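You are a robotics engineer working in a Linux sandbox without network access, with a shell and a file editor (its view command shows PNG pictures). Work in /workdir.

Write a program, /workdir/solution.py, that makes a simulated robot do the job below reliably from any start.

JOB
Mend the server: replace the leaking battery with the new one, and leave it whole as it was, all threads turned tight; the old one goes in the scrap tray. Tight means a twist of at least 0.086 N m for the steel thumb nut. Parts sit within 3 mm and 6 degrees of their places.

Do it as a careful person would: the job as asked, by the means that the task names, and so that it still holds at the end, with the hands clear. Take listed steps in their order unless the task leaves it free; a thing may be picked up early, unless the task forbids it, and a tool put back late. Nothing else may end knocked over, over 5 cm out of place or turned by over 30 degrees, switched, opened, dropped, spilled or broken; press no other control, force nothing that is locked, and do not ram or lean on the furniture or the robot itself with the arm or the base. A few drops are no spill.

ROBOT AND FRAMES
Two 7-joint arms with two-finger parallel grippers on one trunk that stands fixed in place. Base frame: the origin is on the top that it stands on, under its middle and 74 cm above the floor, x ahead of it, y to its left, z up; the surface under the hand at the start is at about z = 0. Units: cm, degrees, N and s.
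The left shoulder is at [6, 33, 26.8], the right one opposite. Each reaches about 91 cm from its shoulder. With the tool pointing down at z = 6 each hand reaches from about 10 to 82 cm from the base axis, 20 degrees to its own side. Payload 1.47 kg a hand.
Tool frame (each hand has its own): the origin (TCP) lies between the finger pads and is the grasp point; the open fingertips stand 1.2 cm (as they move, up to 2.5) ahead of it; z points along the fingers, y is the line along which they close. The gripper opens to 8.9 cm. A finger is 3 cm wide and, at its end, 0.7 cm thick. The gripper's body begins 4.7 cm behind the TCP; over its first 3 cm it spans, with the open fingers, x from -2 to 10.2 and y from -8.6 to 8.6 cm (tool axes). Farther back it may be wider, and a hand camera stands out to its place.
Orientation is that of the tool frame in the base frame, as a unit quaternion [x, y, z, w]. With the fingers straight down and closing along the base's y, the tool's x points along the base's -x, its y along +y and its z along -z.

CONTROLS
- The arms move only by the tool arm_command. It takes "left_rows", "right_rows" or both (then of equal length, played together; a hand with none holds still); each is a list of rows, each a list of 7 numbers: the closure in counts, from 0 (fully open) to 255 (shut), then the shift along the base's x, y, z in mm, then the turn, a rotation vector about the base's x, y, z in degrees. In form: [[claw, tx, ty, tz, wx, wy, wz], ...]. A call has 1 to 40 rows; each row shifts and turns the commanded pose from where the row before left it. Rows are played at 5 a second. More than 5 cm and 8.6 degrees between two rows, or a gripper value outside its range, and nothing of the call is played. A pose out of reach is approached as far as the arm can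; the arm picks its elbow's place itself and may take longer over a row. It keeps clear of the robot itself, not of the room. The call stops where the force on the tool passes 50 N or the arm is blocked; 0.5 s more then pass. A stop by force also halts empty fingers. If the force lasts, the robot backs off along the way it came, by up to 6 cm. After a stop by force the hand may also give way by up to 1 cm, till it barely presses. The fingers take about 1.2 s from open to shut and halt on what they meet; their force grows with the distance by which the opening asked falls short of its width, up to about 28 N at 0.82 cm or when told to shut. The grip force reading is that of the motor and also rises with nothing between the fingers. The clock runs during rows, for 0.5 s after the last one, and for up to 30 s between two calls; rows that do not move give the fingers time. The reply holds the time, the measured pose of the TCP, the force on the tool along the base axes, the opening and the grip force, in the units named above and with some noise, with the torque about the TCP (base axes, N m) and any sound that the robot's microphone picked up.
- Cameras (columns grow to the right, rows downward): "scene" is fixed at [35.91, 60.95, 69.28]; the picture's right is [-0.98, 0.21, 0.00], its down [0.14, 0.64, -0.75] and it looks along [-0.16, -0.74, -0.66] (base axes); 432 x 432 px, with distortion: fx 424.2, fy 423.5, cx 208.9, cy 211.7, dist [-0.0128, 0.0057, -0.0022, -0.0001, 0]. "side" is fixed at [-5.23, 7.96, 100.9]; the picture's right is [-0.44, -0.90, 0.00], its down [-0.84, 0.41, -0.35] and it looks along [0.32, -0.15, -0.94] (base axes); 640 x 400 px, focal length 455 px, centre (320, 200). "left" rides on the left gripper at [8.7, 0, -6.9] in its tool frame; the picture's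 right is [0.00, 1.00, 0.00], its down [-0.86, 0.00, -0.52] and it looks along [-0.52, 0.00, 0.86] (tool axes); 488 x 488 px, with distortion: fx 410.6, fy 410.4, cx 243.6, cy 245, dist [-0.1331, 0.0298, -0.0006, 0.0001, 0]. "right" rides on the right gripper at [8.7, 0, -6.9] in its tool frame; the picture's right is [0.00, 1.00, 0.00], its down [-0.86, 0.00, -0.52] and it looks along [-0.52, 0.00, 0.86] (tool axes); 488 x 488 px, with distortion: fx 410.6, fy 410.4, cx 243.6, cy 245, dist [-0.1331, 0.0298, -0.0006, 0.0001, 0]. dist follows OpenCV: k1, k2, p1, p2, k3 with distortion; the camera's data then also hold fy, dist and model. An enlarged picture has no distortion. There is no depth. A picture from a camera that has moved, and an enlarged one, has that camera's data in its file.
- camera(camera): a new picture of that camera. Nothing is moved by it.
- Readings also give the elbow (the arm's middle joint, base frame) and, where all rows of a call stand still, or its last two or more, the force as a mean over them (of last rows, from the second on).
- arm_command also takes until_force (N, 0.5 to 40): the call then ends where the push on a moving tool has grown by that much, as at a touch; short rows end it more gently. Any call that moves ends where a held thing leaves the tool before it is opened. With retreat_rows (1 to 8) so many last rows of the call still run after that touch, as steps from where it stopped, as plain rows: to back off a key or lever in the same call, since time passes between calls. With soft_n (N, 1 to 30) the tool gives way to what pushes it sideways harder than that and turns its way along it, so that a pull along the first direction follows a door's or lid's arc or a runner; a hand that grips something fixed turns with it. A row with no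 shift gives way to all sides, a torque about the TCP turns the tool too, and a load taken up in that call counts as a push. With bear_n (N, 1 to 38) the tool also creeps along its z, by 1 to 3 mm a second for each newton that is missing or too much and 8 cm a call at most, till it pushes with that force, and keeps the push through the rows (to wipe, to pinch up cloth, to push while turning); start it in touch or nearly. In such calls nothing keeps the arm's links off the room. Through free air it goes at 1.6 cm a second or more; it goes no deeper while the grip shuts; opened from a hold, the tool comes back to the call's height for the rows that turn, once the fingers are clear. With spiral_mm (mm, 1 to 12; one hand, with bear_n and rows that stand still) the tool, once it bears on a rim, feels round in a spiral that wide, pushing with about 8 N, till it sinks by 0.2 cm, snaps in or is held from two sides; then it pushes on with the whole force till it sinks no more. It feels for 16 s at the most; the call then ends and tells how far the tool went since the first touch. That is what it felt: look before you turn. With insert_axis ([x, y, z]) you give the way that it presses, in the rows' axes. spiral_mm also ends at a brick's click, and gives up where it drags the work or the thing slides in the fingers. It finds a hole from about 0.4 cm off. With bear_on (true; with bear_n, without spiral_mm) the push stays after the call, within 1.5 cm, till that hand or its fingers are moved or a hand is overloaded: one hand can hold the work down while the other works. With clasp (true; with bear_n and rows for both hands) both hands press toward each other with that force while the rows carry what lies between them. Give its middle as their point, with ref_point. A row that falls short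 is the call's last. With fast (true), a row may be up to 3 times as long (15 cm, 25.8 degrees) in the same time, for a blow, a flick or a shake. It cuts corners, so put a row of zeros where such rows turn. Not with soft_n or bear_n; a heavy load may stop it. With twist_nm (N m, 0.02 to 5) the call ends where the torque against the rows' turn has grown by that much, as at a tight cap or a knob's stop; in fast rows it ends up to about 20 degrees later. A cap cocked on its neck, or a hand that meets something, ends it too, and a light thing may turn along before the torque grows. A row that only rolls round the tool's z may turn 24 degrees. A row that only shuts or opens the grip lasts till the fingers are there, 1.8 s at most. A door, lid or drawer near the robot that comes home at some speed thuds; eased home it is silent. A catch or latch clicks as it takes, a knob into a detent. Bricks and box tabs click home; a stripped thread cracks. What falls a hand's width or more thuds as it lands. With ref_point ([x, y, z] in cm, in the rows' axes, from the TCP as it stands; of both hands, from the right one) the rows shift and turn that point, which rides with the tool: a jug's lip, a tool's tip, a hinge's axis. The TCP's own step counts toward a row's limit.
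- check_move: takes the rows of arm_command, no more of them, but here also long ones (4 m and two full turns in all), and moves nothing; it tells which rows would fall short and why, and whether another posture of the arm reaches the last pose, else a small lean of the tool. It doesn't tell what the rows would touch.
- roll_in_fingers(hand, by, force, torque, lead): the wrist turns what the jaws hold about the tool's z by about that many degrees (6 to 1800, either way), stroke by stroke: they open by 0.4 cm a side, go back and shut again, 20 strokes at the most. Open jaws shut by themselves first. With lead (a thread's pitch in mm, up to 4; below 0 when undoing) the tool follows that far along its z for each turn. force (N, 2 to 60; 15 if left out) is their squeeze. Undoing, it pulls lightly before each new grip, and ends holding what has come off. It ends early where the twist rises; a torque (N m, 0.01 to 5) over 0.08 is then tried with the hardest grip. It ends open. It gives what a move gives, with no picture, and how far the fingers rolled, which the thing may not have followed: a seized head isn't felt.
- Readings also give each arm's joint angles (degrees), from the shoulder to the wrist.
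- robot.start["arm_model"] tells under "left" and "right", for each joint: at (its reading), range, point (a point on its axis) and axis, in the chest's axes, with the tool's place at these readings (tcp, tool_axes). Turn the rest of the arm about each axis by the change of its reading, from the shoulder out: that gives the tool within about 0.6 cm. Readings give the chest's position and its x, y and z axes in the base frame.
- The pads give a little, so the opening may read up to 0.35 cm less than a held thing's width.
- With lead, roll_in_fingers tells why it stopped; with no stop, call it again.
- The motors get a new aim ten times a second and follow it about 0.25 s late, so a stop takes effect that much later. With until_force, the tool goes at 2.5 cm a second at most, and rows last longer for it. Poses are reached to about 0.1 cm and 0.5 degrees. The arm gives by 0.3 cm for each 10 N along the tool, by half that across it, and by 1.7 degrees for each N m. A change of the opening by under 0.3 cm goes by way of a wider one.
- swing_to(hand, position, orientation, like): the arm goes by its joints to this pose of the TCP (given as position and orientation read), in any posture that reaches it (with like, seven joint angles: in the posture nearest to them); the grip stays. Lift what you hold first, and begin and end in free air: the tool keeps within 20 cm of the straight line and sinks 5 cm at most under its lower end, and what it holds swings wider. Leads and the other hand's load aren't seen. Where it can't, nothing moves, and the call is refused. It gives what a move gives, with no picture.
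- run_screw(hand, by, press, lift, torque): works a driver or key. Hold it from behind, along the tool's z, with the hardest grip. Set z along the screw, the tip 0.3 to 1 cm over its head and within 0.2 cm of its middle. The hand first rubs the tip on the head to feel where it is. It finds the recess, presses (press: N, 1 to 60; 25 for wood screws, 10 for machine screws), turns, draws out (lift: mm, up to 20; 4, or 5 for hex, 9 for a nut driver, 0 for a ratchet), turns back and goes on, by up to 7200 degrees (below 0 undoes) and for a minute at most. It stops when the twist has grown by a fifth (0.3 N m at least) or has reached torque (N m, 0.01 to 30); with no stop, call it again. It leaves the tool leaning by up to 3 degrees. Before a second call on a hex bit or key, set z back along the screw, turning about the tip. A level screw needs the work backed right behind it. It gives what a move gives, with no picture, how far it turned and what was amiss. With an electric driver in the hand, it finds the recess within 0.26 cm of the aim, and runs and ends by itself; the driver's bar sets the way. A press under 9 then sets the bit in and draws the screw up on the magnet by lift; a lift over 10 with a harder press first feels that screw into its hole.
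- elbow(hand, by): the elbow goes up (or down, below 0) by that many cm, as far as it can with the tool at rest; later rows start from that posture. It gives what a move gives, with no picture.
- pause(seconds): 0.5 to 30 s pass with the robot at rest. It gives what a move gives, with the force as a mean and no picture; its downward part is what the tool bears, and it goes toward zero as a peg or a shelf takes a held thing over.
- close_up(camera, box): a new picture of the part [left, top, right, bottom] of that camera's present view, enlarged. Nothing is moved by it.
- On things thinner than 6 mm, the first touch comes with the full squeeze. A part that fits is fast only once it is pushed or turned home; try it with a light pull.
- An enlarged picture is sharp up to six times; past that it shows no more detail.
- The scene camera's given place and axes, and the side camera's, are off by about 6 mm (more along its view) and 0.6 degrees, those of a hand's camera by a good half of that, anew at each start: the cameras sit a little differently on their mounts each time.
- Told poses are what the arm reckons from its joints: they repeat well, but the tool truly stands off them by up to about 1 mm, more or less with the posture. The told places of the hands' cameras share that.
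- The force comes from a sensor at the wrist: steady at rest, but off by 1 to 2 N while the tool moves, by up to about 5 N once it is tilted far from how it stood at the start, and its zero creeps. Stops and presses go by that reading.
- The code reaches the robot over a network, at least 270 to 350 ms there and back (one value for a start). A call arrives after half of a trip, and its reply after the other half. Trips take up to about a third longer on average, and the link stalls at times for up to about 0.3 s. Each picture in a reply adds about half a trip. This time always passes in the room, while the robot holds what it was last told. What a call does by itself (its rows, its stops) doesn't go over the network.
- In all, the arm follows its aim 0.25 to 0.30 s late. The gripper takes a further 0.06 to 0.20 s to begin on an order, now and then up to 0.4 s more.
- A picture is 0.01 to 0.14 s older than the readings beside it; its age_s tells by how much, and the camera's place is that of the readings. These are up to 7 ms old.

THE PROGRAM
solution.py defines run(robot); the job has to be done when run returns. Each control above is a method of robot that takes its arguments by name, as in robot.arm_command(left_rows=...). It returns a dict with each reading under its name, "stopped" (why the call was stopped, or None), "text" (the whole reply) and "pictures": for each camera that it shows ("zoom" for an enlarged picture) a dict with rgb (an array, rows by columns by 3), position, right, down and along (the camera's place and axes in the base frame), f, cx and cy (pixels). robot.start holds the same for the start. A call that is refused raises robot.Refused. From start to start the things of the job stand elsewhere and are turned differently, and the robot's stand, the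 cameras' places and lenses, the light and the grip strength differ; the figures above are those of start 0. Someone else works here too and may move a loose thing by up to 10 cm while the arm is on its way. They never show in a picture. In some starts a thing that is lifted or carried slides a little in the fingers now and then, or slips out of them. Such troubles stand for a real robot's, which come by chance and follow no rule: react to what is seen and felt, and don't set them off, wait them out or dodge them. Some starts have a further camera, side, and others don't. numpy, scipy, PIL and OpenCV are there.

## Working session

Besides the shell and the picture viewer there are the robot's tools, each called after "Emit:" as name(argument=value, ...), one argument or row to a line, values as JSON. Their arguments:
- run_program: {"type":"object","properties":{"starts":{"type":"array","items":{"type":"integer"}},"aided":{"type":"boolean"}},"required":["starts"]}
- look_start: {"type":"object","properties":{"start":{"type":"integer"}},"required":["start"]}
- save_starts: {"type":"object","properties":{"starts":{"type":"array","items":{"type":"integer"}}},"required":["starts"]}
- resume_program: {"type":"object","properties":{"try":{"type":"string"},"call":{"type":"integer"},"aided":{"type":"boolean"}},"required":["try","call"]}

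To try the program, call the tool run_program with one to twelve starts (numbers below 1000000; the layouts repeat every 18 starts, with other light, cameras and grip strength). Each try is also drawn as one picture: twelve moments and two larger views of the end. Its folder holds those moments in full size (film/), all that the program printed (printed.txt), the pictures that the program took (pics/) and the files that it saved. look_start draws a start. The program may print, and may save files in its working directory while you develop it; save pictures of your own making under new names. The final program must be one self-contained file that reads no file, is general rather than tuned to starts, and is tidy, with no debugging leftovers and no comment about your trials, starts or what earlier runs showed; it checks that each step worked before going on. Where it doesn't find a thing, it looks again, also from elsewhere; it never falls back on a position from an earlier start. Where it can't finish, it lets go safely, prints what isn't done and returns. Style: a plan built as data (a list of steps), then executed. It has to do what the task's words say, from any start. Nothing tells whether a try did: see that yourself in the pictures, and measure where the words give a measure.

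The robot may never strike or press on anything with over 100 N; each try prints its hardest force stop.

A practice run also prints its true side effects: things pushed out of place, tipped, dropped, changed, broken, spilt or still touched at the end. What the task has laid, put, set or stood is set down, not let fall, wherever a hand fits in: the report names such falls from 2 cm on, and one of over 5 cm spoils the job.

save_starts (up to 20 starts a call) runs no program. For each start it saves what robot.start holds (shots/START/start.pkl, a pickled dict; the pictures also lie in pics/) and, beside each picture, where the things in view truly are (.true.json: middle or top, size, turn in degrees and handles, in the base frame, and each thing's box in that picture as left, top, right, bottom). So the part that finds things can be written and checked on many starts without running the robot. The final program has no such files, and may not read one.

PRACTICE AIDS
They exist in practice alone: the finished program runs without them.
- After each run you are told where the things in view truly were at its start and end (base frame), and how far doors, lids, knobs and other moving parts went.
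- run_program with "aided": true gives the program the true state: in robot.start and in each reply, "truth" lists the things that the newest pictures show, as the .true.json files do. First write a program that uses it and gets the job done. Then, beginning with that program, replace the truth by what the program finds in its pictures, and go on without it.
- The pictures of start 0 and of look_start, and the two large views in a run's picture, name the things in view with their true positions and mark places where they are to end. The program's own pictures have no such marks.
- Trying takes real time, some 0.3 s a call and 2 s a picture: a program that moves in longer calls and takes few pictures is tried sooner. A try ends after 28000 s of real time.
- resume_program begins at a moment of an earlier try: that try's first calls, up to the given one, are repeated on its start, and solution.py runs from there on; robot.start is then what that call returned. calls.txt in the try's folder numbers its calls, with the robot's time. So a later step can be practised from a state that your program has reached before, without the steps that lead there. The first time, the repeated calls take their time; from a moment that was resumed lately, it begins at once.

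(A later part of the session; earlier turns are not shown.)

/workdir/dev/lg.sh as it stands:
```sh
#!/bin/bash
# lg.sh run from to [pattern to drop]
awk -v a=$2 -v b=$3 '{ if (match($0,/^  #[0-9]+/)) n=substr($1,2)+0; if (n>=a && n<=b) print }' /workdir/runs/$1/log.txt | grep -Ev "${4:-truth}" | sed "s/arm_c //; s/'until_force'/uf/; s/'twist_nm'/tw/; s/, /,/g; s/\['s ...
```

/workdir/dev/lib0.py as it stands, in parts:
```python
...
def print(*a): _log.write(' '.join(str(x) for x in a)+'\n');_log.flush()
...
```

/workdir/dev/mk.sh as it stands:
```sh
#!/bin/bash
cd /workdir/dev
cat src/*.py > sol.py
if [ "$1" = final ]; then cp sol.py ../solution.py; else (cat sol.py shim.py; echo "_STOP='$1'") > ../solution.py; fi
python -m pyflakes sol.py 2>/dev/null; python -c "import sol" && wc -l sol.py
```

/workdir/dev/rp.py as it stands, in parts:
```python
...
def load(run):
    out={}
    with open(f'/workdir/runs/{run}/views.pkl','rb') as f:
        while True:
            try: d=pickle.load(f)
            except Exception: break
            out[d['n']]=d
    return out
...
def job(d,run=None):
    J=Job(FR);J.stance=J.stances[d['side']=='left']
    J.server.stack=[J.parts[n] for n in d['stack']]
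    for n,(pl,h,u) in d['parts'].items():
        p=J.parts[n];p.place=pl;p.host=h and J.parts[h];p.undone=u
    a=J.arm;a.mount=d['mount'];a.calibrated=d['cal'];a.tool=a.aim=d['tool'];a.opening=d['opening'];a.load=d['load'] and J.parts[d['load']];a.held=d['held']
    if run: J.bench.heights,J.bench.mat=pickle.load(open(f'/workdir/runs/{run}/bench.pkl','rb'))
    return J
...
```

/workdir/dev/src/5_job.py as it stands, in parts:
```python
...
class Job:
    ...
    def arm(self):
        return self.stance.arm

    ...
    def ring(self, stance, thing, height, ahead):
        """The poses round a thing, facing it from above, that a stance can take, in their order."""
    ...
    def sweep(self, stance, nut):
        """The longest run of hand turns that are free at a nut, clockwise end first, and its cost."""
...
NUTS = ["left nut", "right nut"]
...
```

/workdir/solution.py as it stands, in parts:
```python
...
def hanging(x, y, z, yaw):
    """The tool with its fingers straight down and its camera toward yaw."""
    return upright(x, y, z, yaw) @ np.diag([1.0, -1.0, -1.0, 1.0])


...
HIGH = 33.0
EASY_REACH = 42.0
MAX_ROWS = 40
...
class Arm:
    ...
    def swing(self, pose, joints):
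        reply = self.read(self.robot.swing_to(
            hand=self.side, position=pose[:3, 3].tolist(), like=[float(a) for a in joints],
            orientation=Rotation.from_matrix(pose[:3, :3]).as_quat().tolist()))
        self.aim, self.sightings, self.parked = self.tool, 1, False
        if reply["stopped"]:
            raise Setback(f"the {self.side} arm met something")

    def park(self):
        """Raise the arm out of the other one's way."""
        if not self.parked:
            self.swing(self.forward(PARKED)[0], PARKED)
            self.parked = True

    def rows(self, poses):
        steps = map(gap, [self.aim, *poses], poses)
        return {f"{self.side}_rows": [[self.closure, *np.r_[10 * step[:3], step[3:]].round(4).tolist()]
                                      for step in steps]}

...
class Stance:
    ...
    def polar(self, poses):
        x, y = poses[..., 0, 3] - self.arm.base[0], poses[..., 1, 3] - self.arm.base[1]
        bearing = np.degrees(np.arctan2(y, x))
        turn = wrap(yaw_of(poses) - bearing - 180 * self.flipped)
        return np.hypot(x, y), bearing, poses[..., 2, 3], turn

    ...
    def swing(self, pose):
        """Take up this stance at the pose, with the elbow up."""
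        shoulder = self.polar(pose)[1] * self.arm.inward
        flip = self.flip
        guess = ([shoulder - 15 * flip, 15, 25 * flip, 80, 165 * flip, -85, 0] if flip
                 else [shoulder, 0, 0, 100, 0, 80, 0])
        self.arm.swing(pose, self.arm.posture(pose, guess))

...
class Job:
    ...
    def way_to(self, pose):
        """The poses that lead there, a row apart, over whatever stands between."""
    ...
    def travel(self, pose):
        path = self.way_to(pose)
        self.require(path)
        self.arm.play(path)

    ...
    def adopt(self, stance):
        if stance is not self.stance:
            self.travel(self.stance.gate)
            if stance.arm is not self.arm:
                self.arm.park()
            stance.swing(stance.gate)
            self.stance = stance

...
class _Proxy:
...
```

Emit:
run_program(
  starts=[23,47,33,18,19,20,21,22,35,30,7,10],
  aided=true,
)

```text
start 23: the program ran to its end; ended at 259 s after 185 calls; force stops 0; side effects: none; picture: runs/023_start23/film.png
truly, at the start (base frame, cm): server base middle [11.3, 13.3, 4.4], turned -120.0 degrees; new battery middle [16.1, -8.8, 1.0], turned -55.0 degrees; main board middle [11.3, 13.3, 4.9], turned -120.0 degrees; server cover middle [11.3, 13.3, 5.7], turned -120.0 degrees; steel thumb nut middle [14.0, 18.0, 8.5], turned -120.0 degrees; steel thumb nut middle [8.5, 8.5, 8.5], turned -120.0 degrees; scrap tray top [29.5, 15.3, 0.3], turned 135.0 degrees; server leaflet middle [60.9, 3.2, 13.3], turned -89.0 degrees; coffee mug middle [47.1, 52.0, 4.8], turned 168.0 degrees; scrap tray middle [29.5, 15.3, 1.5], turned 135.0 degrees
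truly, at the end (base frame, cm): server base middle [11.3, 13.3, 4.4], turned -120.0 degrees; new battery middle [16.1, -8.8, 1.0], turned -55.0 degrees; main board middle [11.3, 13.3, 4.9], turned -120.0 degrees; server cover middle [11.3, 13.3, 5.7], turned -120.0 degrees; steel thumb nut middle [14.0, 18.0, 8.5], turned -120.0 degrees; steel thumb nut middle [8.5, 8.5, 8.5], turned -120.0 degrees; scrap tray top [29.5, 15.3, 0.3], turned 135.0 degrees; server leaflet middle [60.9, 3.2, 13.3], turned -89.0 degrees; scrap tray middle [29.5, 15.3, 1.5], turned 135.0 degrees
Stopped: the right hand has no room round the server. Not done: unscrew the left nut and lay it aside; unscrew the right nut and lay it aside; lay the cover aside; lay the drive board aside; lay the main board aside; lay the battery clamp aside; put the leaking battery in the scrap tray; put in the new battery.
setbacks: ['#104 the right hand has no room round the server', '#126 the right hand has no room round the server', '#148 the right hand has no room round the server', '#166 the right hand has no room round the server', '#181 the right hand has no room round the server'] cpu 8 wall 252

start 47: the program ran to its end; ended at 671 s after 329 calls; force stops 0; side effects: none; picture: runs/023_start47/film.png
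truly, at the start (base frame, cm): server base middle [21.5, -36.3, 4.4], turned -95.0 degrees; new battery middle [9.9, -50.8, 1.0], turned 177.0 degrees; server cover middle [21.5, -36.3, 5.7], turned -95.0 degrees; steel thumb nut middle [22.0, -30.9, 8.5], turned -95.0 degrees; steel thumb nut middle [21.0, -41.8, 8.5], turned -95.0 degrees; scrap tray top [28.7, -56.6, 0.3], turned 9.0 degrees; coffee mug middle [47.1, 7.0, 4.8], turned 168.0 degrees; scrap tray middle [28.7, -56.6, 1.5], turned 9.0 degrees
truly, at the end (base frame, cm): server base middle [21.6, -36.4, 4.4], turned -95.0 degrees; new battery middle [9.9, -50.8, 1.0], turned 177.0 degrees; battery clamp middle [21.5, -36.4, 2.4], turned -95.0 degrees; main board middle [21.5, -36.4, 4.9], turned -95.0 degrees; drive board middle [21.5, -36.4, 6.8], turned -95.0 degrees; server cover middle [43.4, -40.2, 4.1], turned -108.0 degrees; steel thumb nut middle [34.0, -36.3, 0.7], turned 5.0 degrees; steel thumb nut middle [30.1, -24.3, 0.7], turned 5.0 degrees; scrap tray top [28.7, -56.6, 0.3], turned 9.0 degrees; coffee mug middle [47.1, 7.0, 4.8], turned 168.0 degrees
Stopped: the right arm cannot reach there. Not done: lay the cover aside; lay the drive board aside; lay the main board aside; lay the battery clamp aside; put the leaking battery in the scrap tray; put in the new battery.
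setbacks: ['#254 the cover slipped (injected)', '#298 the hand met something on its way to the cover', '#307 the hand met something on its way to the cover', '#316 the hand met something on its way to the cover', '#325 the right arm cannot reach there'] cpu 37 wall 872

start 33: the program ran to its end; ended at 1785 s after 989 calls; force stops 0; side effects: none; picture: runs/023_start33/film.png
truly, at the start (base frame, cm): server base middle [22.8, -21.6, 4.4], turned -77.0 degrees; new battery middle [21.1, -37.0, 1.0], turned -16.0 degrees; server cover middle [22.8, -21.6, 5.7], turned -77.0 degrees; steel thumb nut middle [21.6, -16.2, 8.5], turned -77.0 degrees; steel thumb nut middle [24.0, -26.9, 8.5], turned -77.0 degrees; server leaflet middle [48.4, -19.3, 13.3], turned -102.0 degrees; coffee mug middle [47.0, 17.0, 4.8], turned 168.0 degrees
truly, at the end (base frame, cm): server base middle [22.8, -21.5, 4.4], turned -78.0 degrees; new battery middle [21.1, -37.0, 1.0], turned -16.0 degrees; server cover middle [22.8, -21.5, 5.7], turned -77.0 degrees; steel thumb nut middle [22.6, -15.8, 8.7], turned 166.0 degrees; steel thumb nut middle [24.0, -26.9, 8.5], turned -77.0 degrees; server leaflet middle [48.4, -19.3, 13.3], turned -102.0 degrees
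Stopped: the left nut is nowhere to be seen. Not done: unscrew the left nut and lay it aside; unscrew the right nut and lay it aside.
setbacks: ['#128 the left nut slipped (injected)', '#377 the left nut is nowhere to be seen', '#586 the left nut is nowhere to be seen', '#787 the left nut is nowhere to be seen', '#985 the left nut is nowhere to be seen'] cpu 358 wall 1981

start 18: the program ran to its end; ended at 925 s after 522 calls; force stops 0; side effects: none; picture: runs/023_start18/film.png
truly, at the start (base frame, cm): server base middle [16.5, -2.4, 4.4], turned -122.0 degrees; new battery middle [34.8, -3.1, 1.0], turned 162.0 degrees; main board middle [16.5, -2.4, 4.9], turned -122.0 degrees; server cover middle [16.5, -2.4, 5.7], turned -122.0 degrees; steel thumb nut middle [19.4, 2.3, 8.5], turned -122.0 degrees; steel thumb nut middle [13.6, -7.1, 8.5], turned -122.0 degrees; scrap tray top [27.4, -28.9, 0.3], turned -9.0 degrees; server leaflet middle [60.4, 0.4, 13.3], turned -95.0 degrees; scrap tray middle [27.4, -28.9, 1.5], turned -9.0 degrees
truly, at the end (base frame, cm): server base middle [16.5, -2.5, 4.4], turned -120.0 degrees; new battery middle [16.5, -2.6, 2.0], turned -120.0 degrees; main board middle [38.0, -14.4, 1.1], turned 180.0 degrees; drive board middle [38.0, 7.5, 0.8], turned 0.0 degrees; server cover middle [34.1, 23.6, 4.7], turned -30.0 degrees; steel thumb nut middle [24.0, -10.5, 0.7], turned 1.0 degrees; steel thumb nut middle [24.1, 9.5, 0.7], turned 105.0 degrees; leaking battery middle [27.6, -29.0, 1.4], turned -8.0 degrees; scrap tray top [27.4, -28.9, 0.3], turned -9.0 degrees; scrap tray middle [27.4, -28.9, 1.5], turned -9.0 degrees; server leaflet middle [60.4, 0.4, 13.3], turned -95.0 degrees
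The server is mended.
setbacks: ['#233 the main board slipped (injected)', '#305 the battery clamp slipped (injected)', '#380 the leaking battery slipped (injected)', '#454 the new battery slipped (injected)'] cpu 60 wall 1067

start 19: the program ran to its end; ended at 1389 s after 734 calls; force stops 0; side effects: none; picture: runs/023_start19/film.png
truly, at the start (base frame, cm): server base middle [30.1, 20.5, 4.4], turned -127.0 degrees; new battery middle [18.3, 11.0, 1.0], turned -60.0 degrees; server cover middle [30.1, 20.5, 5.7], turned -127.0 degrees; steel thumb nut middle [33.4, 24.9, 8.5], turned -127.0 degrees; steel thumb nut middle [26.8, 16.1, 8.5], turned -127.0 degrees; scrap tray top [16.5, -12.4, 0.3], turned 36.0 degrees; coffee mug middle [47.1, 57.0, 4.8], turned 168.0 degrees; server leaflet middle [54.8, 25.2, 13.3], turned -89.0 degrees; scrap tray middle [16.5, -12.4, 1.5], turned 36.0 degrees; pen pot middle [71.5, 58.0, 4.9], turned -90.0 degrees
truly, at the end (base frame, cm): server base middle [30.2, 20.6, 4.4], turned -126.0 degrees; new battery middle [18.3, 11.0, 1.0], turned -60.0 degrees; server cover middle [30.2, 20.6, 5.7], turned -126.0 degrees; steel thumb nut middle [43.9, 6.2, 1.0], turned 125.0 degrees; steel thumb nut middle [26.9, 16.2, 8.5], turned -126.0 degrees; scrap tray top [16.5, -12.4, 0.3], turned 36.0 degrees; scrap tray middle [16.5, -12.4, 1.5], turned 36.0 degrees; server leaflet middle [54.8, 25.2, 13.3], turned -89.0 degrees
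Stopped: the left nut is nowhere to be seen. Not done: unscrew the left nut and lay it aside; unscrew the right nut and lay it aside.
setbacks: ['#114 the left nut slipped (injected)', '#313 the left nut is nowhere to be seen', '#465 the left nut is nowhere to be seen', '#597 the left nut is nowhere to be seen', '#730 the left nut is nowhere to be seen'] cpu 261 wall 1577

start 20: the program ran to its end; ended at 1717 s after 959 calls; force stops 0; side effects: none; picture: runs/023_start20/film.png
truly, at the start (base frame, cm): server base middle [17.4, 11.0, 4.4], turned -142.0 degrees; new battery middle [30.2, 9.6, 1.0], turned -100.0 degrees; main board middle [17.4, 11.0, 4.9], turned -142.0 degrees; server cover middle [17.4, 11.0, 5.7], turned -142.0 degrees; steel thumb nut middle [21.8, 14.4, 8.5], turned -142.0 degrees; steel thumb nut middle [13.1, 7.6, 8.5], turned -142.0 degrees; leaking battery middle [17.4, 11.0, 2.0], turned -142.0 degrees; scrap tray top [21.4, -26.1, 0.3], turned 31.0 degrees; server leaflet middle [56.4, -4.8, 13.3], turned -83.0 degrees; coffee mug middle [47.1, 47.0, 4.8], turned 168.0 degrees; scrap tray middle [21.4, -26.1, 1.5], turned 31.0 degrees; pen pot middle [71.5, 48.0, 4.9], turned -90.0 degrees
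truly, at the end (base frame, cm): server base middle [17.5, 11.1, 4.4], turned -142.0 degrees; new battery middle [30.2, 9.6, 1.0], turned -100.0 degrees; main board middle [17.5, 11.1, 4.9], turned -142.0 degrees; server cover middle [17.5, 11.2, 5.7], turned -143.0 degrees; steel thumb nut middle [20.7, 0.9, 0.7], turned -51.0 degrees; steel thumb nut middle [17.4, 5.3, 1.0], turned 133.0 degrees; leaking battery middle [17.5, 11.1, 2.0], turned -142.0 degrees; scrap tray top [21.4, -26.1, 0.3], turned 31.0 degrees; server leaflet middle [56.4, -4.8, 13.3], turned -83.0 degrees
Stopped: the right nut is nowhere to be seen. Not done: unscrew the right nut and lay it aside.
setbacks: ['#129 the left nut slipped (injected)', '#200 the right nut slipped (injected)', '#409 the right nut is nowhere to be seen', '#541 the right arm did not get there', '#748 the right nut is nowhere to be seen', '#955 the right nut is nowhere to be seen'] cpu 316 wall 1970

start 21: the program ran to its end; ended at 984 s after 537 calls; force stops 0; side effects: pc leaking was dropped, not set down; picture: runs/023_start21/film.png
truly, at the start (base frame, cm): server base middle [31.1, 16.3, 4.4], turned -110.0 degrees; new battery middle [29.2, 1.0, 1.0], turned -53.0 degrees; main board middle [31.1, 16.3, 4.9], turned -110.0 degrees; server cover middle [31.1, 16.3, 5.7], turned -110.0 degrees; steel thumb nut middle [33.0, 21.5, 8.5], turned -110.0 degrees; steel thumb nut middle [29.3, 11.1, 8.5], turned -110.0 degrees; leaking battery middle [31.1, 16.3, 2.0], turned -110.0 degrees; scrap tray top [24.9, -24.7, 0.3], turned 21.0 degrees; coffee mug middle [47.1, 47.0, 4.8], turned 168.0 degrees; server leaflet middle [62.5, -0.3, 13.3], turned -91.0 degrees; scrap tray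 middle [24.9, -24.7, 1.5], turned 21.0 degrees
truly, at the end (base frame, cm): server base middle [30.9, 16.1, 4.4], turned -109.0 degrees; new battery middle [29.2, 1.0, 1.0], turned -53.0 degrees; battery clamp middle [52.0, 32.1, 1.4], turned 30.0 degrees; main board middle [40.0, -10.0, 1.1], turned -150.0 degrees; drive board middle [16.0, 6.1, 0.8], turned -90.0 degrees; server cover middle [34.0, 36.1, 4.7], turned -30.0 degrees; steel thumb nut middle [40.1, 8.1, 0.7], turned -6.0 degrees; steel thumb nut middle [40.9, 12.2, 0.7], turned 49.0 degrees; leaking battery middle [37.0, 13.0, 1.0], turned -108.0 degrees; scrap tray top [24.9, -24.7, 0.3], turned 21.0 degrees; server leaflet middle [62.5, -0.3, 13.3], turned -91.0 degrees
Stopped: the leaking battery is not where it was. Not done: put the leaking battery in the scrap tray; put in the new battery.
setbacks: ['#261 the battery clamp slipped (injected)', '#333 the leaking battery slipped (injected)', '#370 the leaking battery is not where it was', '#443 the leaking battery is not where it was', '#488 the leaking battery is not where it was', '#533 the leaking battery is not where it was'] cpu 86 wall 1118

start 22: the program ran to its end; ended at 1573 s after 829 calls; force stops 0; side effects: none; picture: runs/023_start22/film.png
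truly, at the start (base frame, cm): server base middle [26.2, -25.9, 4.4], turned -73.0 degrees; new battery middle [9.4, -18.7, 1.0], turned 9.0 degrees; server cover middle [26.2, -25.9, 5.7], turned -73.0 degrees; steel thumb nut middle [24.6, -20.6, 8.5], turned -73.0 degrees; steel thumb nut middle [27.8, -31.2, 8.5], turned -73.0 degrees; scrap tray top [16.5, -48.8, 0.3], turned -6.0 degrees; server leaflet middle [52.1, -25.7, 13.3], turned -106.0 degrees; scrap tray middle [16.5, -48.8, 1.5], turned -6.0 degrees; box file middle [59.5, -75.0, 18.0], turned -90.0 degrees; coffee mug middle [42.1, 22.0, 4.8], turned 168.0 degrees
truly, at the end (base frame, cm): server base middle [26.1, -26.1, 4.4], turned -71.0 degrees; new battery middle [26.1, -26.1, 2.0], turned -72.0 degrees; battery clamp middle [30.1, -46.1, 1.4], turned 90.0 degrees; main board middle [36.0, -4.1, 1.1], turned -150.0 degrees; drive board middle [18.0, -8.2, 0.8], turned -120.0 degrees; server cover middle [25.9, 6.0, 4.7], turned 0.0 degrees; steel thumb nut middle [34.0, -16.0, 0.7], turned 119.0 degrees; steel thumb nut middle [26.0, -10.1, 0.7], turned 90.0 degrees; leaking battery middle [16.5, -48.9, 1.4], turned 175.0 degrees; scrap tray top [16.5, -48.8, 0.3], turned -6.0 degrees; server leaflet middle [52.1, -25.7, 13.3], turned -106.0 degrees; scrap tray middle [16.5, -48.8, 1.5], turned -6.0 degrees
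The server is mended.
setbacks: ['#261 the battery clamp slipped (injected)', '#327 the views of the battery clamp do not agree', '#431 the leaking battery slipped (injected)', '#554 the right arm cannot reach there', '#570 the new battery slipped (injected)', '#626 the new battery slipped out of the fingers', '#731 the right arm cannot reach there'] cpu 130 wall 1699

start 35: the program ran to its end; ended at 870 s after 477 calls; force stops 0; side effects: none; picture: runs/023_start35/film.png
truly, at the start (base frame, cm): server base middle [24.7, 24.0, 4.4], turned -63.0 degrees; new battery middle [30.0, 3.0, 1.0], turned 116.0 degrees; server cover middle [24.7, 24.0, 5.7], turned -63.0 degrees; steel thumb nut middle [22.1, 28.9, 8.5], turned -63.0 degrees; steel thumb nut middle [27.2, 19.1, 8.5], turned -63.0 degrees; scrap tray top [18.2, -14.8, 0.3], turned -36.0 degrees; coffee mug middle [47.1, 57.0, 4.8], turned 168.0 degrees; server leaflet middle [61.4, 19.2, 13.3], turned -93.0 degrees; pen pot middle [71.5, 58.0, 4.9], turned -90.0 degrees; scrap tray middle [18.2, -14.8, 1.5], turned -36.0 degrees
truly, at the end (base frame, cm): server base middle [24.6, 24.0, 4.4], turned -63.0 degrees; new battery middle [30.0, 3.0, 1.0], turned 116.0 degrees; server cover middle [24.6, 24.0, 5.7], turned -62.0 degrees; steel thumb nut middle [16.0, 18.0, 0.7], turned -39.0 degrees; steel thumb nut middle [34.0, -14.0, 0.7], turned 78.0 degrees; scrap tray top [18.2, -14.8, 0.3], turned -36.0 degrees; scrap tray middle [18.2, -14.8, 1.5], turned -36.0 degrees; server leaflet middle [61.4, 19.2, 13.3], turned -93.0 degrees
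The server is mended.
setbacks: ['#154 the left nut slipped (injected)', '#212 the left nut sticks', '#230 the left nut sticks', '#296 the right nut slipped (injected)'] cpu 95 wall 1083

start 30: the program ran to its end; ended at 992 s after 537 calls; force stops 0; side effects: none; picture: runs/023_start30/film.png
truly, at the start (base frame, cm): server base middle [12.4, -12.7, 4.4], turned -58.0 degrees; new battery middle [30.4, -22.6, 1.0], turned 76.0 degrees; server cover middle [12.4, -12.7, 5.7], turned -58.0 degrees; steel thumb nut middle [9.5, -8.0, 8.5], turned -58.0 degrees; steel thumb nut middle [15.2, -17.4, 8.5], turned -58.0 degrees; scrap tray top [23.3, -38.4, 0.3], turned -14.0 degrees; server leaflet middle [52.7, -17.1, 13.3], turned -107.0 degrees; box file middle [64.5, -70.0, 18.0], turned -90.0 degrees; scrap tray middle [23.3, -38.4, 1.5], turned -14.0 degrees; coffee mug middle [47.0, 27.0, 4.8], turned 168.0 degrees
truly, at the end (base frame, cm): server base middle [12.3, -12.7, 4.4], turned -58.0 degrees; new battery middle [26.2, -9.9, 1.0], turned -106.0 degrees; battery clamp middle [28.3, -14.7, 1.4], turned 60.0 degrees; main board middle [14.0, 7.3, 1.1], turned -120.0 degrees; drive board middle [34.6, -3.7, 0.8], turned -30.0 degrees; server cover middle [32.1, 11.3, 4.7], turned -30.0 degrees; steel thumb nut middle [22.0, -8.7, 0.7], turned -22.0 degrees; steel thumb nut middle [18.0, -0.6, 0.7], turned 143.0 degrees; leaking battery middle [23.1, -38.6, 1.4], turned -134.0 degrees; scrap tray top [23.3, -38.4, 0.3], turned -14.0 degrees; server leaflet middle [52.7, -17.1, 13.3], turned -107.0 degrees; coffee mug middle [47.0, 27.0, 4.8], turned 168.0 degrees
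Stopped: the fingers met something on their way to the new battery. Not done: put in the new battery.
setbacks: ['#269 the drive board slipped (injected)', '#340 the battery clamp slipped (injected)', '#446 the new battery slipped (injected)', '#492 the fingers met something on their way to the new battery', '#505 the fingers met something on their way to the new battery', '#519 the fingers met something on their way to the new battery', '#533 the fingers met something on their way to the new battery'] cpu 73 wall 1191

start 7: the program ran to its end; ended at 1849 s after 1025 calls; force stops 0; side effects: none; picture: runs/023_start7/film.png
truly, at the start (base frame, cm): server base middle [27.2, 17.0, 4.4], turned -143.0 degrees; new battery middle [24.7, -2.7, 1.0], turned -42.0 degrees; main board middle [27.2, 17.0, 4.9], turned -143.0 degrees; server cover middle [27.2, 17.0, 5.7], turned -143.0 degrees; steel thumb nut middle [31.5, 20.4, 8.5], turned -143.0 degrees; steel thumb nut middle [22.8, 13.7, 8.5], turned -143.0 degrees; scrap tray top [16.6, -15.8, 0.3], turned 10.0 degrees; coffee mug middle [47.1, 52.0, 4.8], turned 168.0 degrees; server leaflet middle [51.9, 13.0, 13.3], turned -76.0 degrees; pen pot middle [71.5, 53.0, 4.9], turned -90.0 degrees
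truly, at the end (base frame, cm): server base middle [27.2, 17.0, 4.4], turned -143.0 degrees; new battery middle [24.7, -2.7, 1.0], turned -42.0 degrees; main board middle [27.2, 17.0, 4.9], turned -143.0 degrees; server cover middle [27.1, 17.0, 5.7], turned -143.0 degrees; steel thumb nut middle [31.9, 7.1, 0.7], turned 77.0 degrees; steel thumb nut middle [24.4, 9.4, 1.1], turned 34.0 degrees; leaking battery middle [27.2, 17.0, 2.0], turned -143.0 degrees; server leaflet middle [51.9, 13.0, 13.3], turned -76.0 degrees; scrap tray middle [16.6, -15.8, 1.5], turned 10.0 degrees
Stopped: the right nut is nowhere to be seen. Not done: unscrew the right nut and lay it aside.
setbacks: ['#112 the left nut slipped (injected)', '#209 the right nut slipped (injected)', '#440 the right nut is nowhere to be seen', '#630 the right nut is nowhere to be seen', '#829 the right nut is nowhere to be seen', '#1021 the right nut is nowhere to be seen'] cpu 356 wall 2064

start 10: the program ran to its end; ended at 613 s after 339 calls; force stops 0; side effects: none; picture: runs/023_start10/film.png
truly, at the start (base frame, cm): server base middle [34.4, -20.3, 4.4], turned -11.0 degrees; new battery middle [28.4, -9.9, 1.0], turned 117.0 degrees; server cover middle [34.4, -20.3, 5.7], turned -11.0 degrees; steel thumb nut middle [29.0, -19.3, 8.5], turned -11.0 degrees; steel thumb nut middle [39.8, -21.3, 8.5], turned -11.0 degrees; scrap tray top [24.8, -36.0, 0.3], turned -21.0 degrees; server leaflet middle [56.5, -16.8, 13.3], turned -94.0 degrees; box file middle [64.5, -70.0, 18.0], turned -90.0 degrees; scrap tray middle [24.8, -36.0, 1.5], turned -21.0 degrees
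truly, at the end (base frame, cm): server base middle [34.2, -20.2, 4.4], turned -11.0 degrees; new battery middle [28.4, -9.9, 1.0], turned 117.0 degrees; server cover middle [34.2, -20.2, 5.7], turned -11.0 degrees; steel thumb nut middle [38.0, -10.3, 0.7], turned -37.0 degrees; steel thumb nut middle [19.9, -16.1, 0.7], turned 82.0 degrees; scrap tray top [24.8, -36.0, 0.3], turned -21.0 degrees; scrap tray middle [24.8, -36.0, 1.5], turned -21.0 degrees; server leaflet middle [56.5, -16.8, 13.3], turned -94.0 degrees
The server is mended.
setbacks: ['#129 the left nut slipped (injected)', '#184 the left nut sticks', '#298 the right nut slipped (injected)'] cpu 34 wall 763
```

```bash
cd /workdir/dev; cat sh.sh; W=60 C=200 ./sh.sh 023_start23 78 128 'sightings|colour_share|truth' | cut -c1-200 | awk '!/CHECK/ || ++c<3'; python - <<'E'
from rp import *
D=load('023_start23');d=D[max(D)];J=job(d,'023_start23')
for st in J.stances:
    print(st.arm.side,st.flip,[(len(J.sweep(st,J.parts[n])[0]),round(float(J.sweep(st,J.parts[n])[1]),1)) for n in NUTS],len(J.ring(st,J.server,22.5,7)),len(J.ring(st,J.server,13.5,-1)))
E
```

```text
#!/bin/bash
./lg.sh "$@" | sed 's/ q \[[^]]*\] el \[[^]]*\] */ /; s/STOP in row/STOP/; s/(\(left\|right\) hand)//' | cut -c1-${C:-130}
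  #79 t127 l 14  <14.10 5.09 14.54 y135.1 T179.6> w 8.87 F [
 = fit v56 P54 <11.17 13.53 0.00 y60.3 t0.0,0.0> -> (<11.07 
 = fit v60 P54 <11.02 13.27 0.00 y60.3 t0.0,0.0> -> (<11.14 
 = fit v64 P54 <11.27 13.15 0.00 y60.3 t0.0,0.0> -> (<11.49 
 = fit v68 P54 <11.56 13.09 0.00 y58.7 t0.0,0.0> -> (<11.46 
 = fit v72 P54 <11.14 13.05 0.00 y60.3 t0.0,0.0> -> (<11.20 
 = fit v76 P54 <11.17 13.53 0.00 y60.3 t0.0,0.0> -> (<11.22 
 = fit v80 P54 <11.58 13.51 0.00 y60.3 t0.0,0.0> -> (<11.60 
 = fit v56,60,64,68,72,76,80 P54 <11.30 13.34 0.00 y60.0 t0.
limit -40.0
== STEP unscrew the left nut and lay it aside call 80
 > adopt rightN
  #82 t136 l 27  <35.93 3.33 33.04 y-44.6 T179.7> w 8.87 F [
  #83 t139 swing l 0  <49.79 21.30 95.82 y164.8 T85.2> w 8.8
  #84 t141 swing r 0  <35.65 -3.27 32.99 y45.0 T180.0> w 8.8
 > calibrate server
  #87 t147 r 20  <13.15 6.61 23.44 y-75.0 T180.0> w 8.87 F [
  #91 t152 r 14  <18.35 13.36 23.49 y0.1 T179.7> w 8.87 F [0
  #95 t157 r 14  <12.24 12.13 23.42 y74.9 T179.9> w 8.87 F [
  #97 CHECK right hand would fall short: row 7,8,9,10,11,12,
  #98 CHECK right hand would fall short: row 7,8,9,10,11,12,
!! SETBACK the right hand has no room round the server
 > recover
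  #105 t162 r 1  <12.24 12.13 23.42 y74.7 T179.9> w 8.87 F [
  #106 t164 r 2  <12.25 12.13 23.42 y74.7 T179.9> w 8.87 F [
 > adopt rightN
 > calibrate server
  #109 t170 r 23  <13.14 6.66 23.50 y-74.8 T179.9> w 8.87 F 
  #113 t175 r 14  <18.34 13.40 23.50 y0.0 T179.7> w 8.87 F [
  #117 t180 r 14  <12.24 12.19 23.47 y75.2 T180.0> w 8.87 F 
!! SETBACK the right hand has no room round the server
 > recover
  #127 t185 r 1  <12.24 12.20 23.46 y75.1 T180.0> w 8.87 F [
  #128 t186 r 2  <12.24 12.20 23.46 y75.1 T180.0> w 8.87 F [
 > adopt rightN
 > calibrate server
right 0 [(15, 5.4), (0, inf)] 11 8
left 0 [(0, inf), (31, 3.6)] 12 15
right 1 [(25, 4.2), (0, inf)] 5 2
left 1 [(11, 5.6), (0, inf)] 13 21
right -1 [(25, 4.2), (0, inf)] 5 2
left -1 [(0, inf), (0, inf)] 7 0
```

```bash
cd /workdir/dev; grep CHECK ../runs/023_start23/log.txt | head -8 | sed 's/row [0-9, ]* (/(/' | cut -c1-250; grep "#95 \|#83 " ../runs/023_start23/log.txt | cut -c1-200; grep -m3 -B1 CHECK ../runs/020_start23/log.txt | grep -v truth| cut -c1-200;  grep "#95 " ../runs/020_start23/log.txt | cut -c1-200
```

```text
  #97 CHECK right hand would fall short: (row 7: the arm would meet the other arm; short by 0.4 cm and 8.0 degrees; another posture of the arm reaches the last pose)
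  #98 CHECK right hand would fall short: (row 7: the arm would meet the other arm; short by 0.5 cm and 8.0 degrees; another posture of the arm reaches the last pose)
  #99 CHECK right hand would fall short: (row 6: the arm would meet the other arm; short by 0.2 cm and 3.0 degrees; another posture of the arm reaches the last pose)
  #100 CHECK right hand would fall short: (row 7: the arm would meet the other arm; short by 0.6 cm and 7.0 degrees; another posture of the arm reaches the last pose)
  #101 CHECK right hand would fall short: (row 7: the arm would meet the other arm; short by 0.6 cm and 7.0 degrees; another posture of the arm reaches the last pose)
  #102 CHECK right hand would fall short: (row 7: the arm would meet the other arm; short by 0.8 cm and 7.0 degrees; another posture of the arm reaches the last pose)
  #103 CHECK right hand would fall short: (row 7: the arm would meet the other arm; short by 0.9 cm and 7.0 degrees; no clear posture reaches the last pose from here; it does with the tool turned by [0.0, 15.0, 0.0] degrees about the base axes)
  #104 CHECK right hand would fall short: (row 6: the arm would meet the other arm; short by 0.4 cm and 2.0 degrees; no clear posture reaches the last pose from here; it does with the tool turned by [-8.0, 13.0, 0.0] degrees about the base axes)
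  #83 t139 swing l 0  <49.79 21.30 95.82 y164.8 T85.2> w 8.87 F [2.2, 0.8, -1.8] Tz -0.17 q [20, -5, -4, 50, -1, 40, 0] el [9, 32, 56]  
  #95 t157 arm_c r 14  <12.24 12.13 23.42 y74.9 T179.9> w 8.87 F [0.1, 0.0, -0.1] Tz 0.01 q [47, -3, 35, 119, 2, 64, 6] el [6, -29, 56]  
  #97 CHECK right hand would fall short: row 6, 7, 8, 9, 10, 11, 12, 13, 14, 15, 16, 17, 18, 19, 20, 21 (row 6: the arm would meet the other arm; short by 0.2 cm and 3.0 degrees; another posture of th
  #98 CHECK right hand would fall short: row 6, 7, 8, 9, 10, 11, 12, 13, 14, 15, 16, 17 (row 6: the arm would meet the other arm; short by 0.2 cm and 3.0 degrees; another posture of the arm reaches th
  #99 CHECK right hand would fall short: row 7, 8, 9, 10, 11, 12 (row 7: the arm would meet the other arm; short by 0.8 cm and 7.0 degrees; another posture of the arm reaches the last pose)
  #95 t162 arm_c r 14  <12.15 12.14 23.45 y75.1 t0.2,0.1> w 8.87 F [0.2, -0.1, -0.1] Tz 0.0 q [47, -3, 34, 119, 2, 64, 5] el [6, -29, 56]  
```

```bash
cd /workdir/dev; ./mk.sh ""; cat > probe1.py <<'E'

PARKED=np.array([60,-8,0,22,0,30,0])
def run(robot):
    _S['views']=open('views.pkl','wb');R=_Proxy(robot);J=Job(R);_S['job']=J
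    for st in J.stances[1::-1]:
        st.swing(st.pose(EASY_REACH, st.polar(st.arm.tool)[1], HIGH, 0))
        if st is not J.stances[0]: st.arm.park()
    J.stance=J.stances[0];J.bench.heights[:]=0
    def ok(path):
        path = path[:-1][::len(path) // MAX_ROWS + 1] + path[-1:]
        t=robot.check_move(**J.arm.rows(path[-40:]))['text']
        return 'fall short' not in t,t
    for si in (0,1):
        J.adopt(J.stances[si]);J.travel(J.stance.gate);st=J.stance;o=J.arms[1-si]
        print(st.arm.side,'park',o.joints,o.tool[:3,3])
        for az in (10,45,75):
              row=[]
              for h in (13,24):
                for yaw in (0,90):
                    least=None
                    for d in range(24,8,-2):
                        a=np.radians(az*o.inward);xy=o.base+d*np.array([np.cos(a),np.sin(a)])
                        pose=hanging(*xy,h,az*o.inward+180+yaw*o.inward)
                        g,t=ok(J.way_to(pose))
                        if g: least=d
                        elif 'other arm' in t or least: break
                    row.append('h%d/y%d:%s%s'%(h,yaw,least,'' if 'other arm' in t else '*'))
              print('  az',az,*row)
    for si in (2,3,4,5,0): J.adopt(J.stances[si]);print(si,J.arm.joints.round())
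E
cat probe1.py >> ../solution.py
```

```text
1867 sol.py
```

Emit:
run_program(
  starts=[19],
  aided=true,
)

```text
start 19: the program ran to its end; ended at 139 s after 171 calls; force stops 0; side effects: none; picture: runs/024_start19/film.png
truly, at the start (base frame, cm): server base middle [30.1, 20.5, 4.4], turned -127.0 degrees; new battery middle [18.3, 11.0, 1.0], turned -60.0 degrees; server cover middle [30.1, 20.5, 5.7], turned -127.0 degrees; steel thumb nut middle [33.4, 24.9, 8.5], turned -127.0 degrees; steel thumb nut middle [26.8, 16.1, 8.5], turned -127.0 degrees; scrap tray top [16.5, -12.4, 0.3], turned 36.0 degrees; coffee mug middle [47.1, 57.0, 4.8], turned 168.0 degrees; server leaflet middle [54.8, 25.2, 13.3], turned -89.0 degrees; scrap tray middle [16.5, -12.4, 1.5], turned 36.0 degrees; pen pot middle [71.5, 58.0, 4.9], turned -90.0 degrees
truly, at the end (base frame, cm): server base middle [30.1, 20.5, 4.4], turned -127.0 degrees; new battery middle [18.3, 11.0, 1.0], turned -60.0 degrees; server cover middle [30.1, 20.5, 5.7], turned -127.0 degrees; steel thumb nut middle [33.4, 24.9, 8.5], turned -127.0 degrees; steel thumb nut middle [26.8, 16.1, 8.5], turned -127.0 degrees; scrap tray top [16.5, -12.4, 0.3], turned 36.0 degrees; scrap tray middle [16.5, -12.4, 1.5], turned 36.0 degrees; server leaflet middle [54.8, 25.2, 13.3], turned -89.0 degrees
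right park [56.4 -9.7  1.3 24.9  2.8 29.  -0.6] [ 12.7   21.32 114.66]
  az 10 h13/y0:18 h13/y90:16 h24/y0:16 h24/y90:16
  az 45 h13/y0:18 h13/y90:16 h24/y0:16 h24/y90:16
  az 75 h13/y0:18 h13/y90:16 h24/y0:16 h24/y90:14
left park [56.4 -9.2  1.2 24.4  2.9 28.9 -0.5] [ 12.88 -21.1  114.66]
  az 10 h13/y0:18 h13/y90:16 h24/y0:16 h24/y90:16
  az 45 h13/y0:18 h13/y90:16 h24/y0:16 h24/y90:16
  az 75 h13/y0:18 h13/y90:16 h24/y0:16 h24/y90:14
2 [ -6.  16.  65.  90. 165. -83.  15.]
3 [ -7.  16.  65.  90. 165. -83.  15.]
4 [  94.   15.  -62.   90. -167.  -83.  -13.]
5 [  95.   16.  -64.   90. -166.  -83.  -14.]
0 [ 46. -12.  -1. 112.   0.  79.   0.]
```

```bash
cd /workdir/dev; W=400 C=170 ./sh.sh 023_start47 253 300 'sightings|colour_share|truth|= fit'; grep "#28[0-9] truth" ../runs/023_start47/log.txt | tail -1 | cut -c1-400;  W=400 C=170 ./sh.sh 023_start21 358 371 'sightings|truth|= fit v3.*,'; W=400 C=170 ./sh.sh 023_start30 476 493 'sightings|colour_share|truth|= fit v.*,.* P'
```

```text
  #254 t507 r 6  <30.08 -32.45 20.42 y-105.6 T179.8> w 2.75 F [0.2,0.2,-0.4] Tz 0.0 
!! SETBACK the cover slipped (injected)
 > recover
  #255 t508 r 1  <30.03 -32.51 20.43 y-106.1 T179.9> w 3.67 F [-0.1,0.5,-0.2] Tz -0.01 
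  #256 t509 r 2  <30.05 -32.49 23.52 y-106.1 T179.9> w 3.64 F [-0.2,0.5,-0.3] Tz -0.03 
 > find cover
 > views_round cover 27 1
 > adopt rightN
  #258 t514 r 15  <32.08 -6.89 33.02 y-135.2 T179.8> w 3.67 F [-0.2,0.1,-0.5] Tz -0.02 
  #259 t519 swing r 0  <35.72 -3.31 32.99 y44.9 T179.9> w 3.64 F [-0.1,0.4,-0.4] Tz -0.01 
 > calibrate cover
  #262 t527 r 30  <32.03 -35.84 27.08 y-149.9 T180.0> w 8.84 F [-0.3,0.4,-0.8] Tz -0.02 
  #266 t533 r 19  <35.05 -37.52 27.03 y-45.3 T180.0> w 8.84 F [-0.5,0.5,-0.3] Tz -0.02 
  #270 t538 r 16  <35.04 -27.59 27.00 y45.0 T179.7> w 8.84 F [-0.5,0.7,-0.7] Tz 0.0 
  #274 t544 r 19  <32.00 -28.86 26.99 y149.7 T179.8> w 8.84 F [-0.2,0.4,-0.5] Tz -0.01 
 = views_round cover 27 1 -> v263,267,271,275 
 = run -> (<45.34 -40.66 8.50 y72.7 T149.9> 0.86) (4.6s)
 > views_round cover 21.14 -1
 > adopt rightN
 > calibrate cover
  #278 t553 r 7  <33.71 -35.92 21.25 y149.7 T179.8> w 8.84 F [0.0,0.3,-0.2] Tz -0.01 
  #282 t557 r 8  <36.27 -33.39 21.21 y120.0 T179.9> w 8.84 F [-0.6,0.2,-0.3] Tz -0.01 
  #286 t566 r 38  <30.86 -43.64 21.14 y-135.2 T179.6> w 8.84 F [-0.4,0.6,-1.0] Tz 0.0 
  #290 t570 r 10  <33.04 -41.22 21.19 y-164.9 T179.5> w 8.84 F [-0.1,0.1,-0.2] Tz 0.01 
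 = views_round cover 21.14 -1 -> v279,283,287,291 
 = run -> (<45.31 -40.65 8.53 y72.5 T149.9> 0.77) (5.1s)
 = found <45.31 -40.65 8.53 y72.5 T149.9> -> None 
 = choose cover -> inf None None None False 
 = choose cover -> 113.73 rightN G6.4 <24.00 -4.32 9.48 y-60.0 T180.0> False (3.5s)
 > adopt rightN
 > calibrate cover
 > inspect cover <44.95 -40.54 7.88 y72.5 T149.9>
  #293 t588 r 36  <44.94 -40.60 30.80 y72.6 T179.6> w 8.84 F [-0.5,0.4,-0.6] Tz 0.0 
 > grasp cover G6.4
  #296 t592 r 8  <46.80 -41.13 33.05 y72.7 T150.2> w 7.72 F [0.9,-0.3,-0.7] Tz -0.01 
  #298 t598 r 40 {uf: 6.0} <46.73 -41.10 20.97 y72.7 T150.2> w 7.72 F [0.4,-0.3,-0.3] Tz -0.02 STOP 26 : the force on the tool changed by as much as was asked; the comman
!! SETBACK the hand met something on its way to the cover
 > recover
  #299 t600 r 1  <46.73 -41.11 20.97 y72.7 T150.2> w 8.52 F [0.2,0.1,-0.7] Tz 0.0 
  #300 t601 r 4  <48.20 -41.56 33.04 y72.8 T150.3> w 8.52 F [0.8,-0.1,-0.7] Tz 0.0 
 = choose cover -> inf None None None False 
 = choose cover -> 113.83 rightN G6.4 <24.00 -4.32 9.48 y-60.0 T180.0> False (3.1s)
 > adopt rightN
 > calibrate cover
 > inspect cover <44.98 -40.51 7.88 y72.6 T149.9>
  #287 truth [('servbase', [21.6, -36.4, 4.4], -95.0, 0), ('newbatt', [9.9, -50.8, 1.0], 177.0, 0), ('battclam', [21.5, -36.4, 2.4], -95.0, 0), ('mainboar', [21.5, -36.4, 4.9], -95.0, 0), ('drivboar', [21.5, -36.4, 6.8], -95.0, 0), ('servcove', [43.0, -40.0, 4.4], -108.0, 149), ('thumnut', [34.0, -36.3, 0.7], 5.0, 0), ('thumnut', [30.1, -24.3, 0.7], 5.0, 0), ('scratray', [28.7, -56.6, 1.5], 9.0, 0
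  #358 t647 l 18  <37.76 17.71 13.73 y14.9 T179.9> w 8.86 F [-0.5,-0.2,0.2] Tz 0.01 
  #362 t653 l 18  <30.99 8.98 13.72 y-90.4 T179.7> w 8.86 F [-0.5,-0.3,-0.1] Tz 0.01 
  #366 t658 l 18  <27.52 15.46 13.70 y164.9 T179.8> w 8.86 F [-0.2,-0.1,-0.1] Tz 0.0 
 = views_round leaking battery 13.75 -1 -> v355,359,363,367 
 = run -> (<30.82 15.93 0.31 y-108.9 T8.7> 0.62) (2.9s)
 = found <30.82 15.93 0.31 y-108.9 T8.7> -> None 
 = choose leaking battery -> 48.80 leftN G3.7E <24.77 -24.55 0.30 y-159.5 t0.0,-0.0> True 
 = choose leaking battery -> 48.80 leftN G3.7E <24.77 -24.55 0.30 y-159.5 t0.0,-0.0> True (3.6s)
 > adopt leftN
 > calibrate leaking battery
 > inspect leaking battery <31.30 15.76 3.64 y71.1 T171.3>
  #369 t674 l 38  <31.33 15.70 11.19 y71.0 T180.0> w 8.86 F [-0.4,-0.1,-0.2] Tz 0.01 
 = fit v370 P2 <30.72 16.14 0.31 y-108.9 T8.7> -> (<30.72 16.22 0.30 y-108.8 T8.7> 0.55) 
 = colour_share v370 leaking battery <30.72 16.22 0.30 y-108.8 T8.7> -> 0.00 
!! SETBACK the leaking battery is not where it was
 > recover
  #371 t676 l 1  <31.34 15.70 11.19 y71.0 T180.0> w 8.86 F [-0.4,-0.2,-0.2] Tz 0.01 
  #479 t885 l 18  <20.20 -6.37 12.92 y150.1 T179.6> w 8.83 F [-0.1,-0.1,-0.2] Tz -0.03 
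 = views_round new battery 12.91 -1 -> v468,472,476,480 
 = run -> (<26.19 -9.75 1.83 y-106.4 T179.8> 0.61) (5.7s)
 = found <26.19 -9.75 1.83 y-106.4 T179.8> -> None 
 = choose new battery -> inf None None None False 
 = choose new battery -> 94.68 leftN G3.7 <31.53 -15.71 3.50 y-60.0 T90.0> False (5.6s)
 > adopt leftN
 > calibrate new battery
 > inspect new battery <26.10 -10.06 2.96 y-106.3 T150.1>
  #482 t902 l 18  <26.06 -10.16 5.67 y-106.3 T179.7> w 8.83 F [-0.1,0.2,0.1] Tz -0.03 
 = fit v483 P2 <26.19 -9.75 1.83 y-106.4 T179.8> -> (<26.21 -9.67 1.82 y-106.7 T179.8> 0.71) 
 > grasp new battery G3.7
  #485 t906 l 8  <25.56 -11.77 7.83 y-106.4 T149.9> w 5.12 F [0.0,0.6,0.9] Tz -0.05 
  #487 t908 l 4 {uf: 6.0} <25.57 -11.78 6.07 y-106.4 T149.9> w 5.12 F [0.3,0.5,1.0] Tz -0.03 
  #488 t909 l 2  <25.57 -11.79 6.10 y-106.4 T149.9> w 5.12 F [0.2,0.4,1.1] Tz -0.03 
  #489 t910 l 2  <25.57 -11.79 6.10 y-106.4 T149.9> w 5.12 F [0.2,0.5,1.2] Tz -0.03 
  #490 t912 l 2  <25.57 -11.79 6.10 y-106.4 T149.9> w 5.12 F [0.2,0.4,1.1] Tz -0.03 
  #491 t913 l 1  <25.55 -11.69 6.10 y-106.4 T149.9> w 5.12 F [0.3,0.1,0.9] Tz -0.02 
  #492 t915 l 10 {uf: 6.0} <25.73 -11.35 5.42 y-106.4 T150.1> w 5.12 F [0.3,0.7,1.7] Tz -0.01 STOP 5 : the force on the tool changed by as much as was asked; the commande
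!! SETBACK the fingers met something on their way to the new battery
 > recover
  #493 t916 l 1  <25.73 -11.37 5.41 y-106.5 T150.2> w 6.05 F [0.3,0.4,1.0] Tz -0.03 
```

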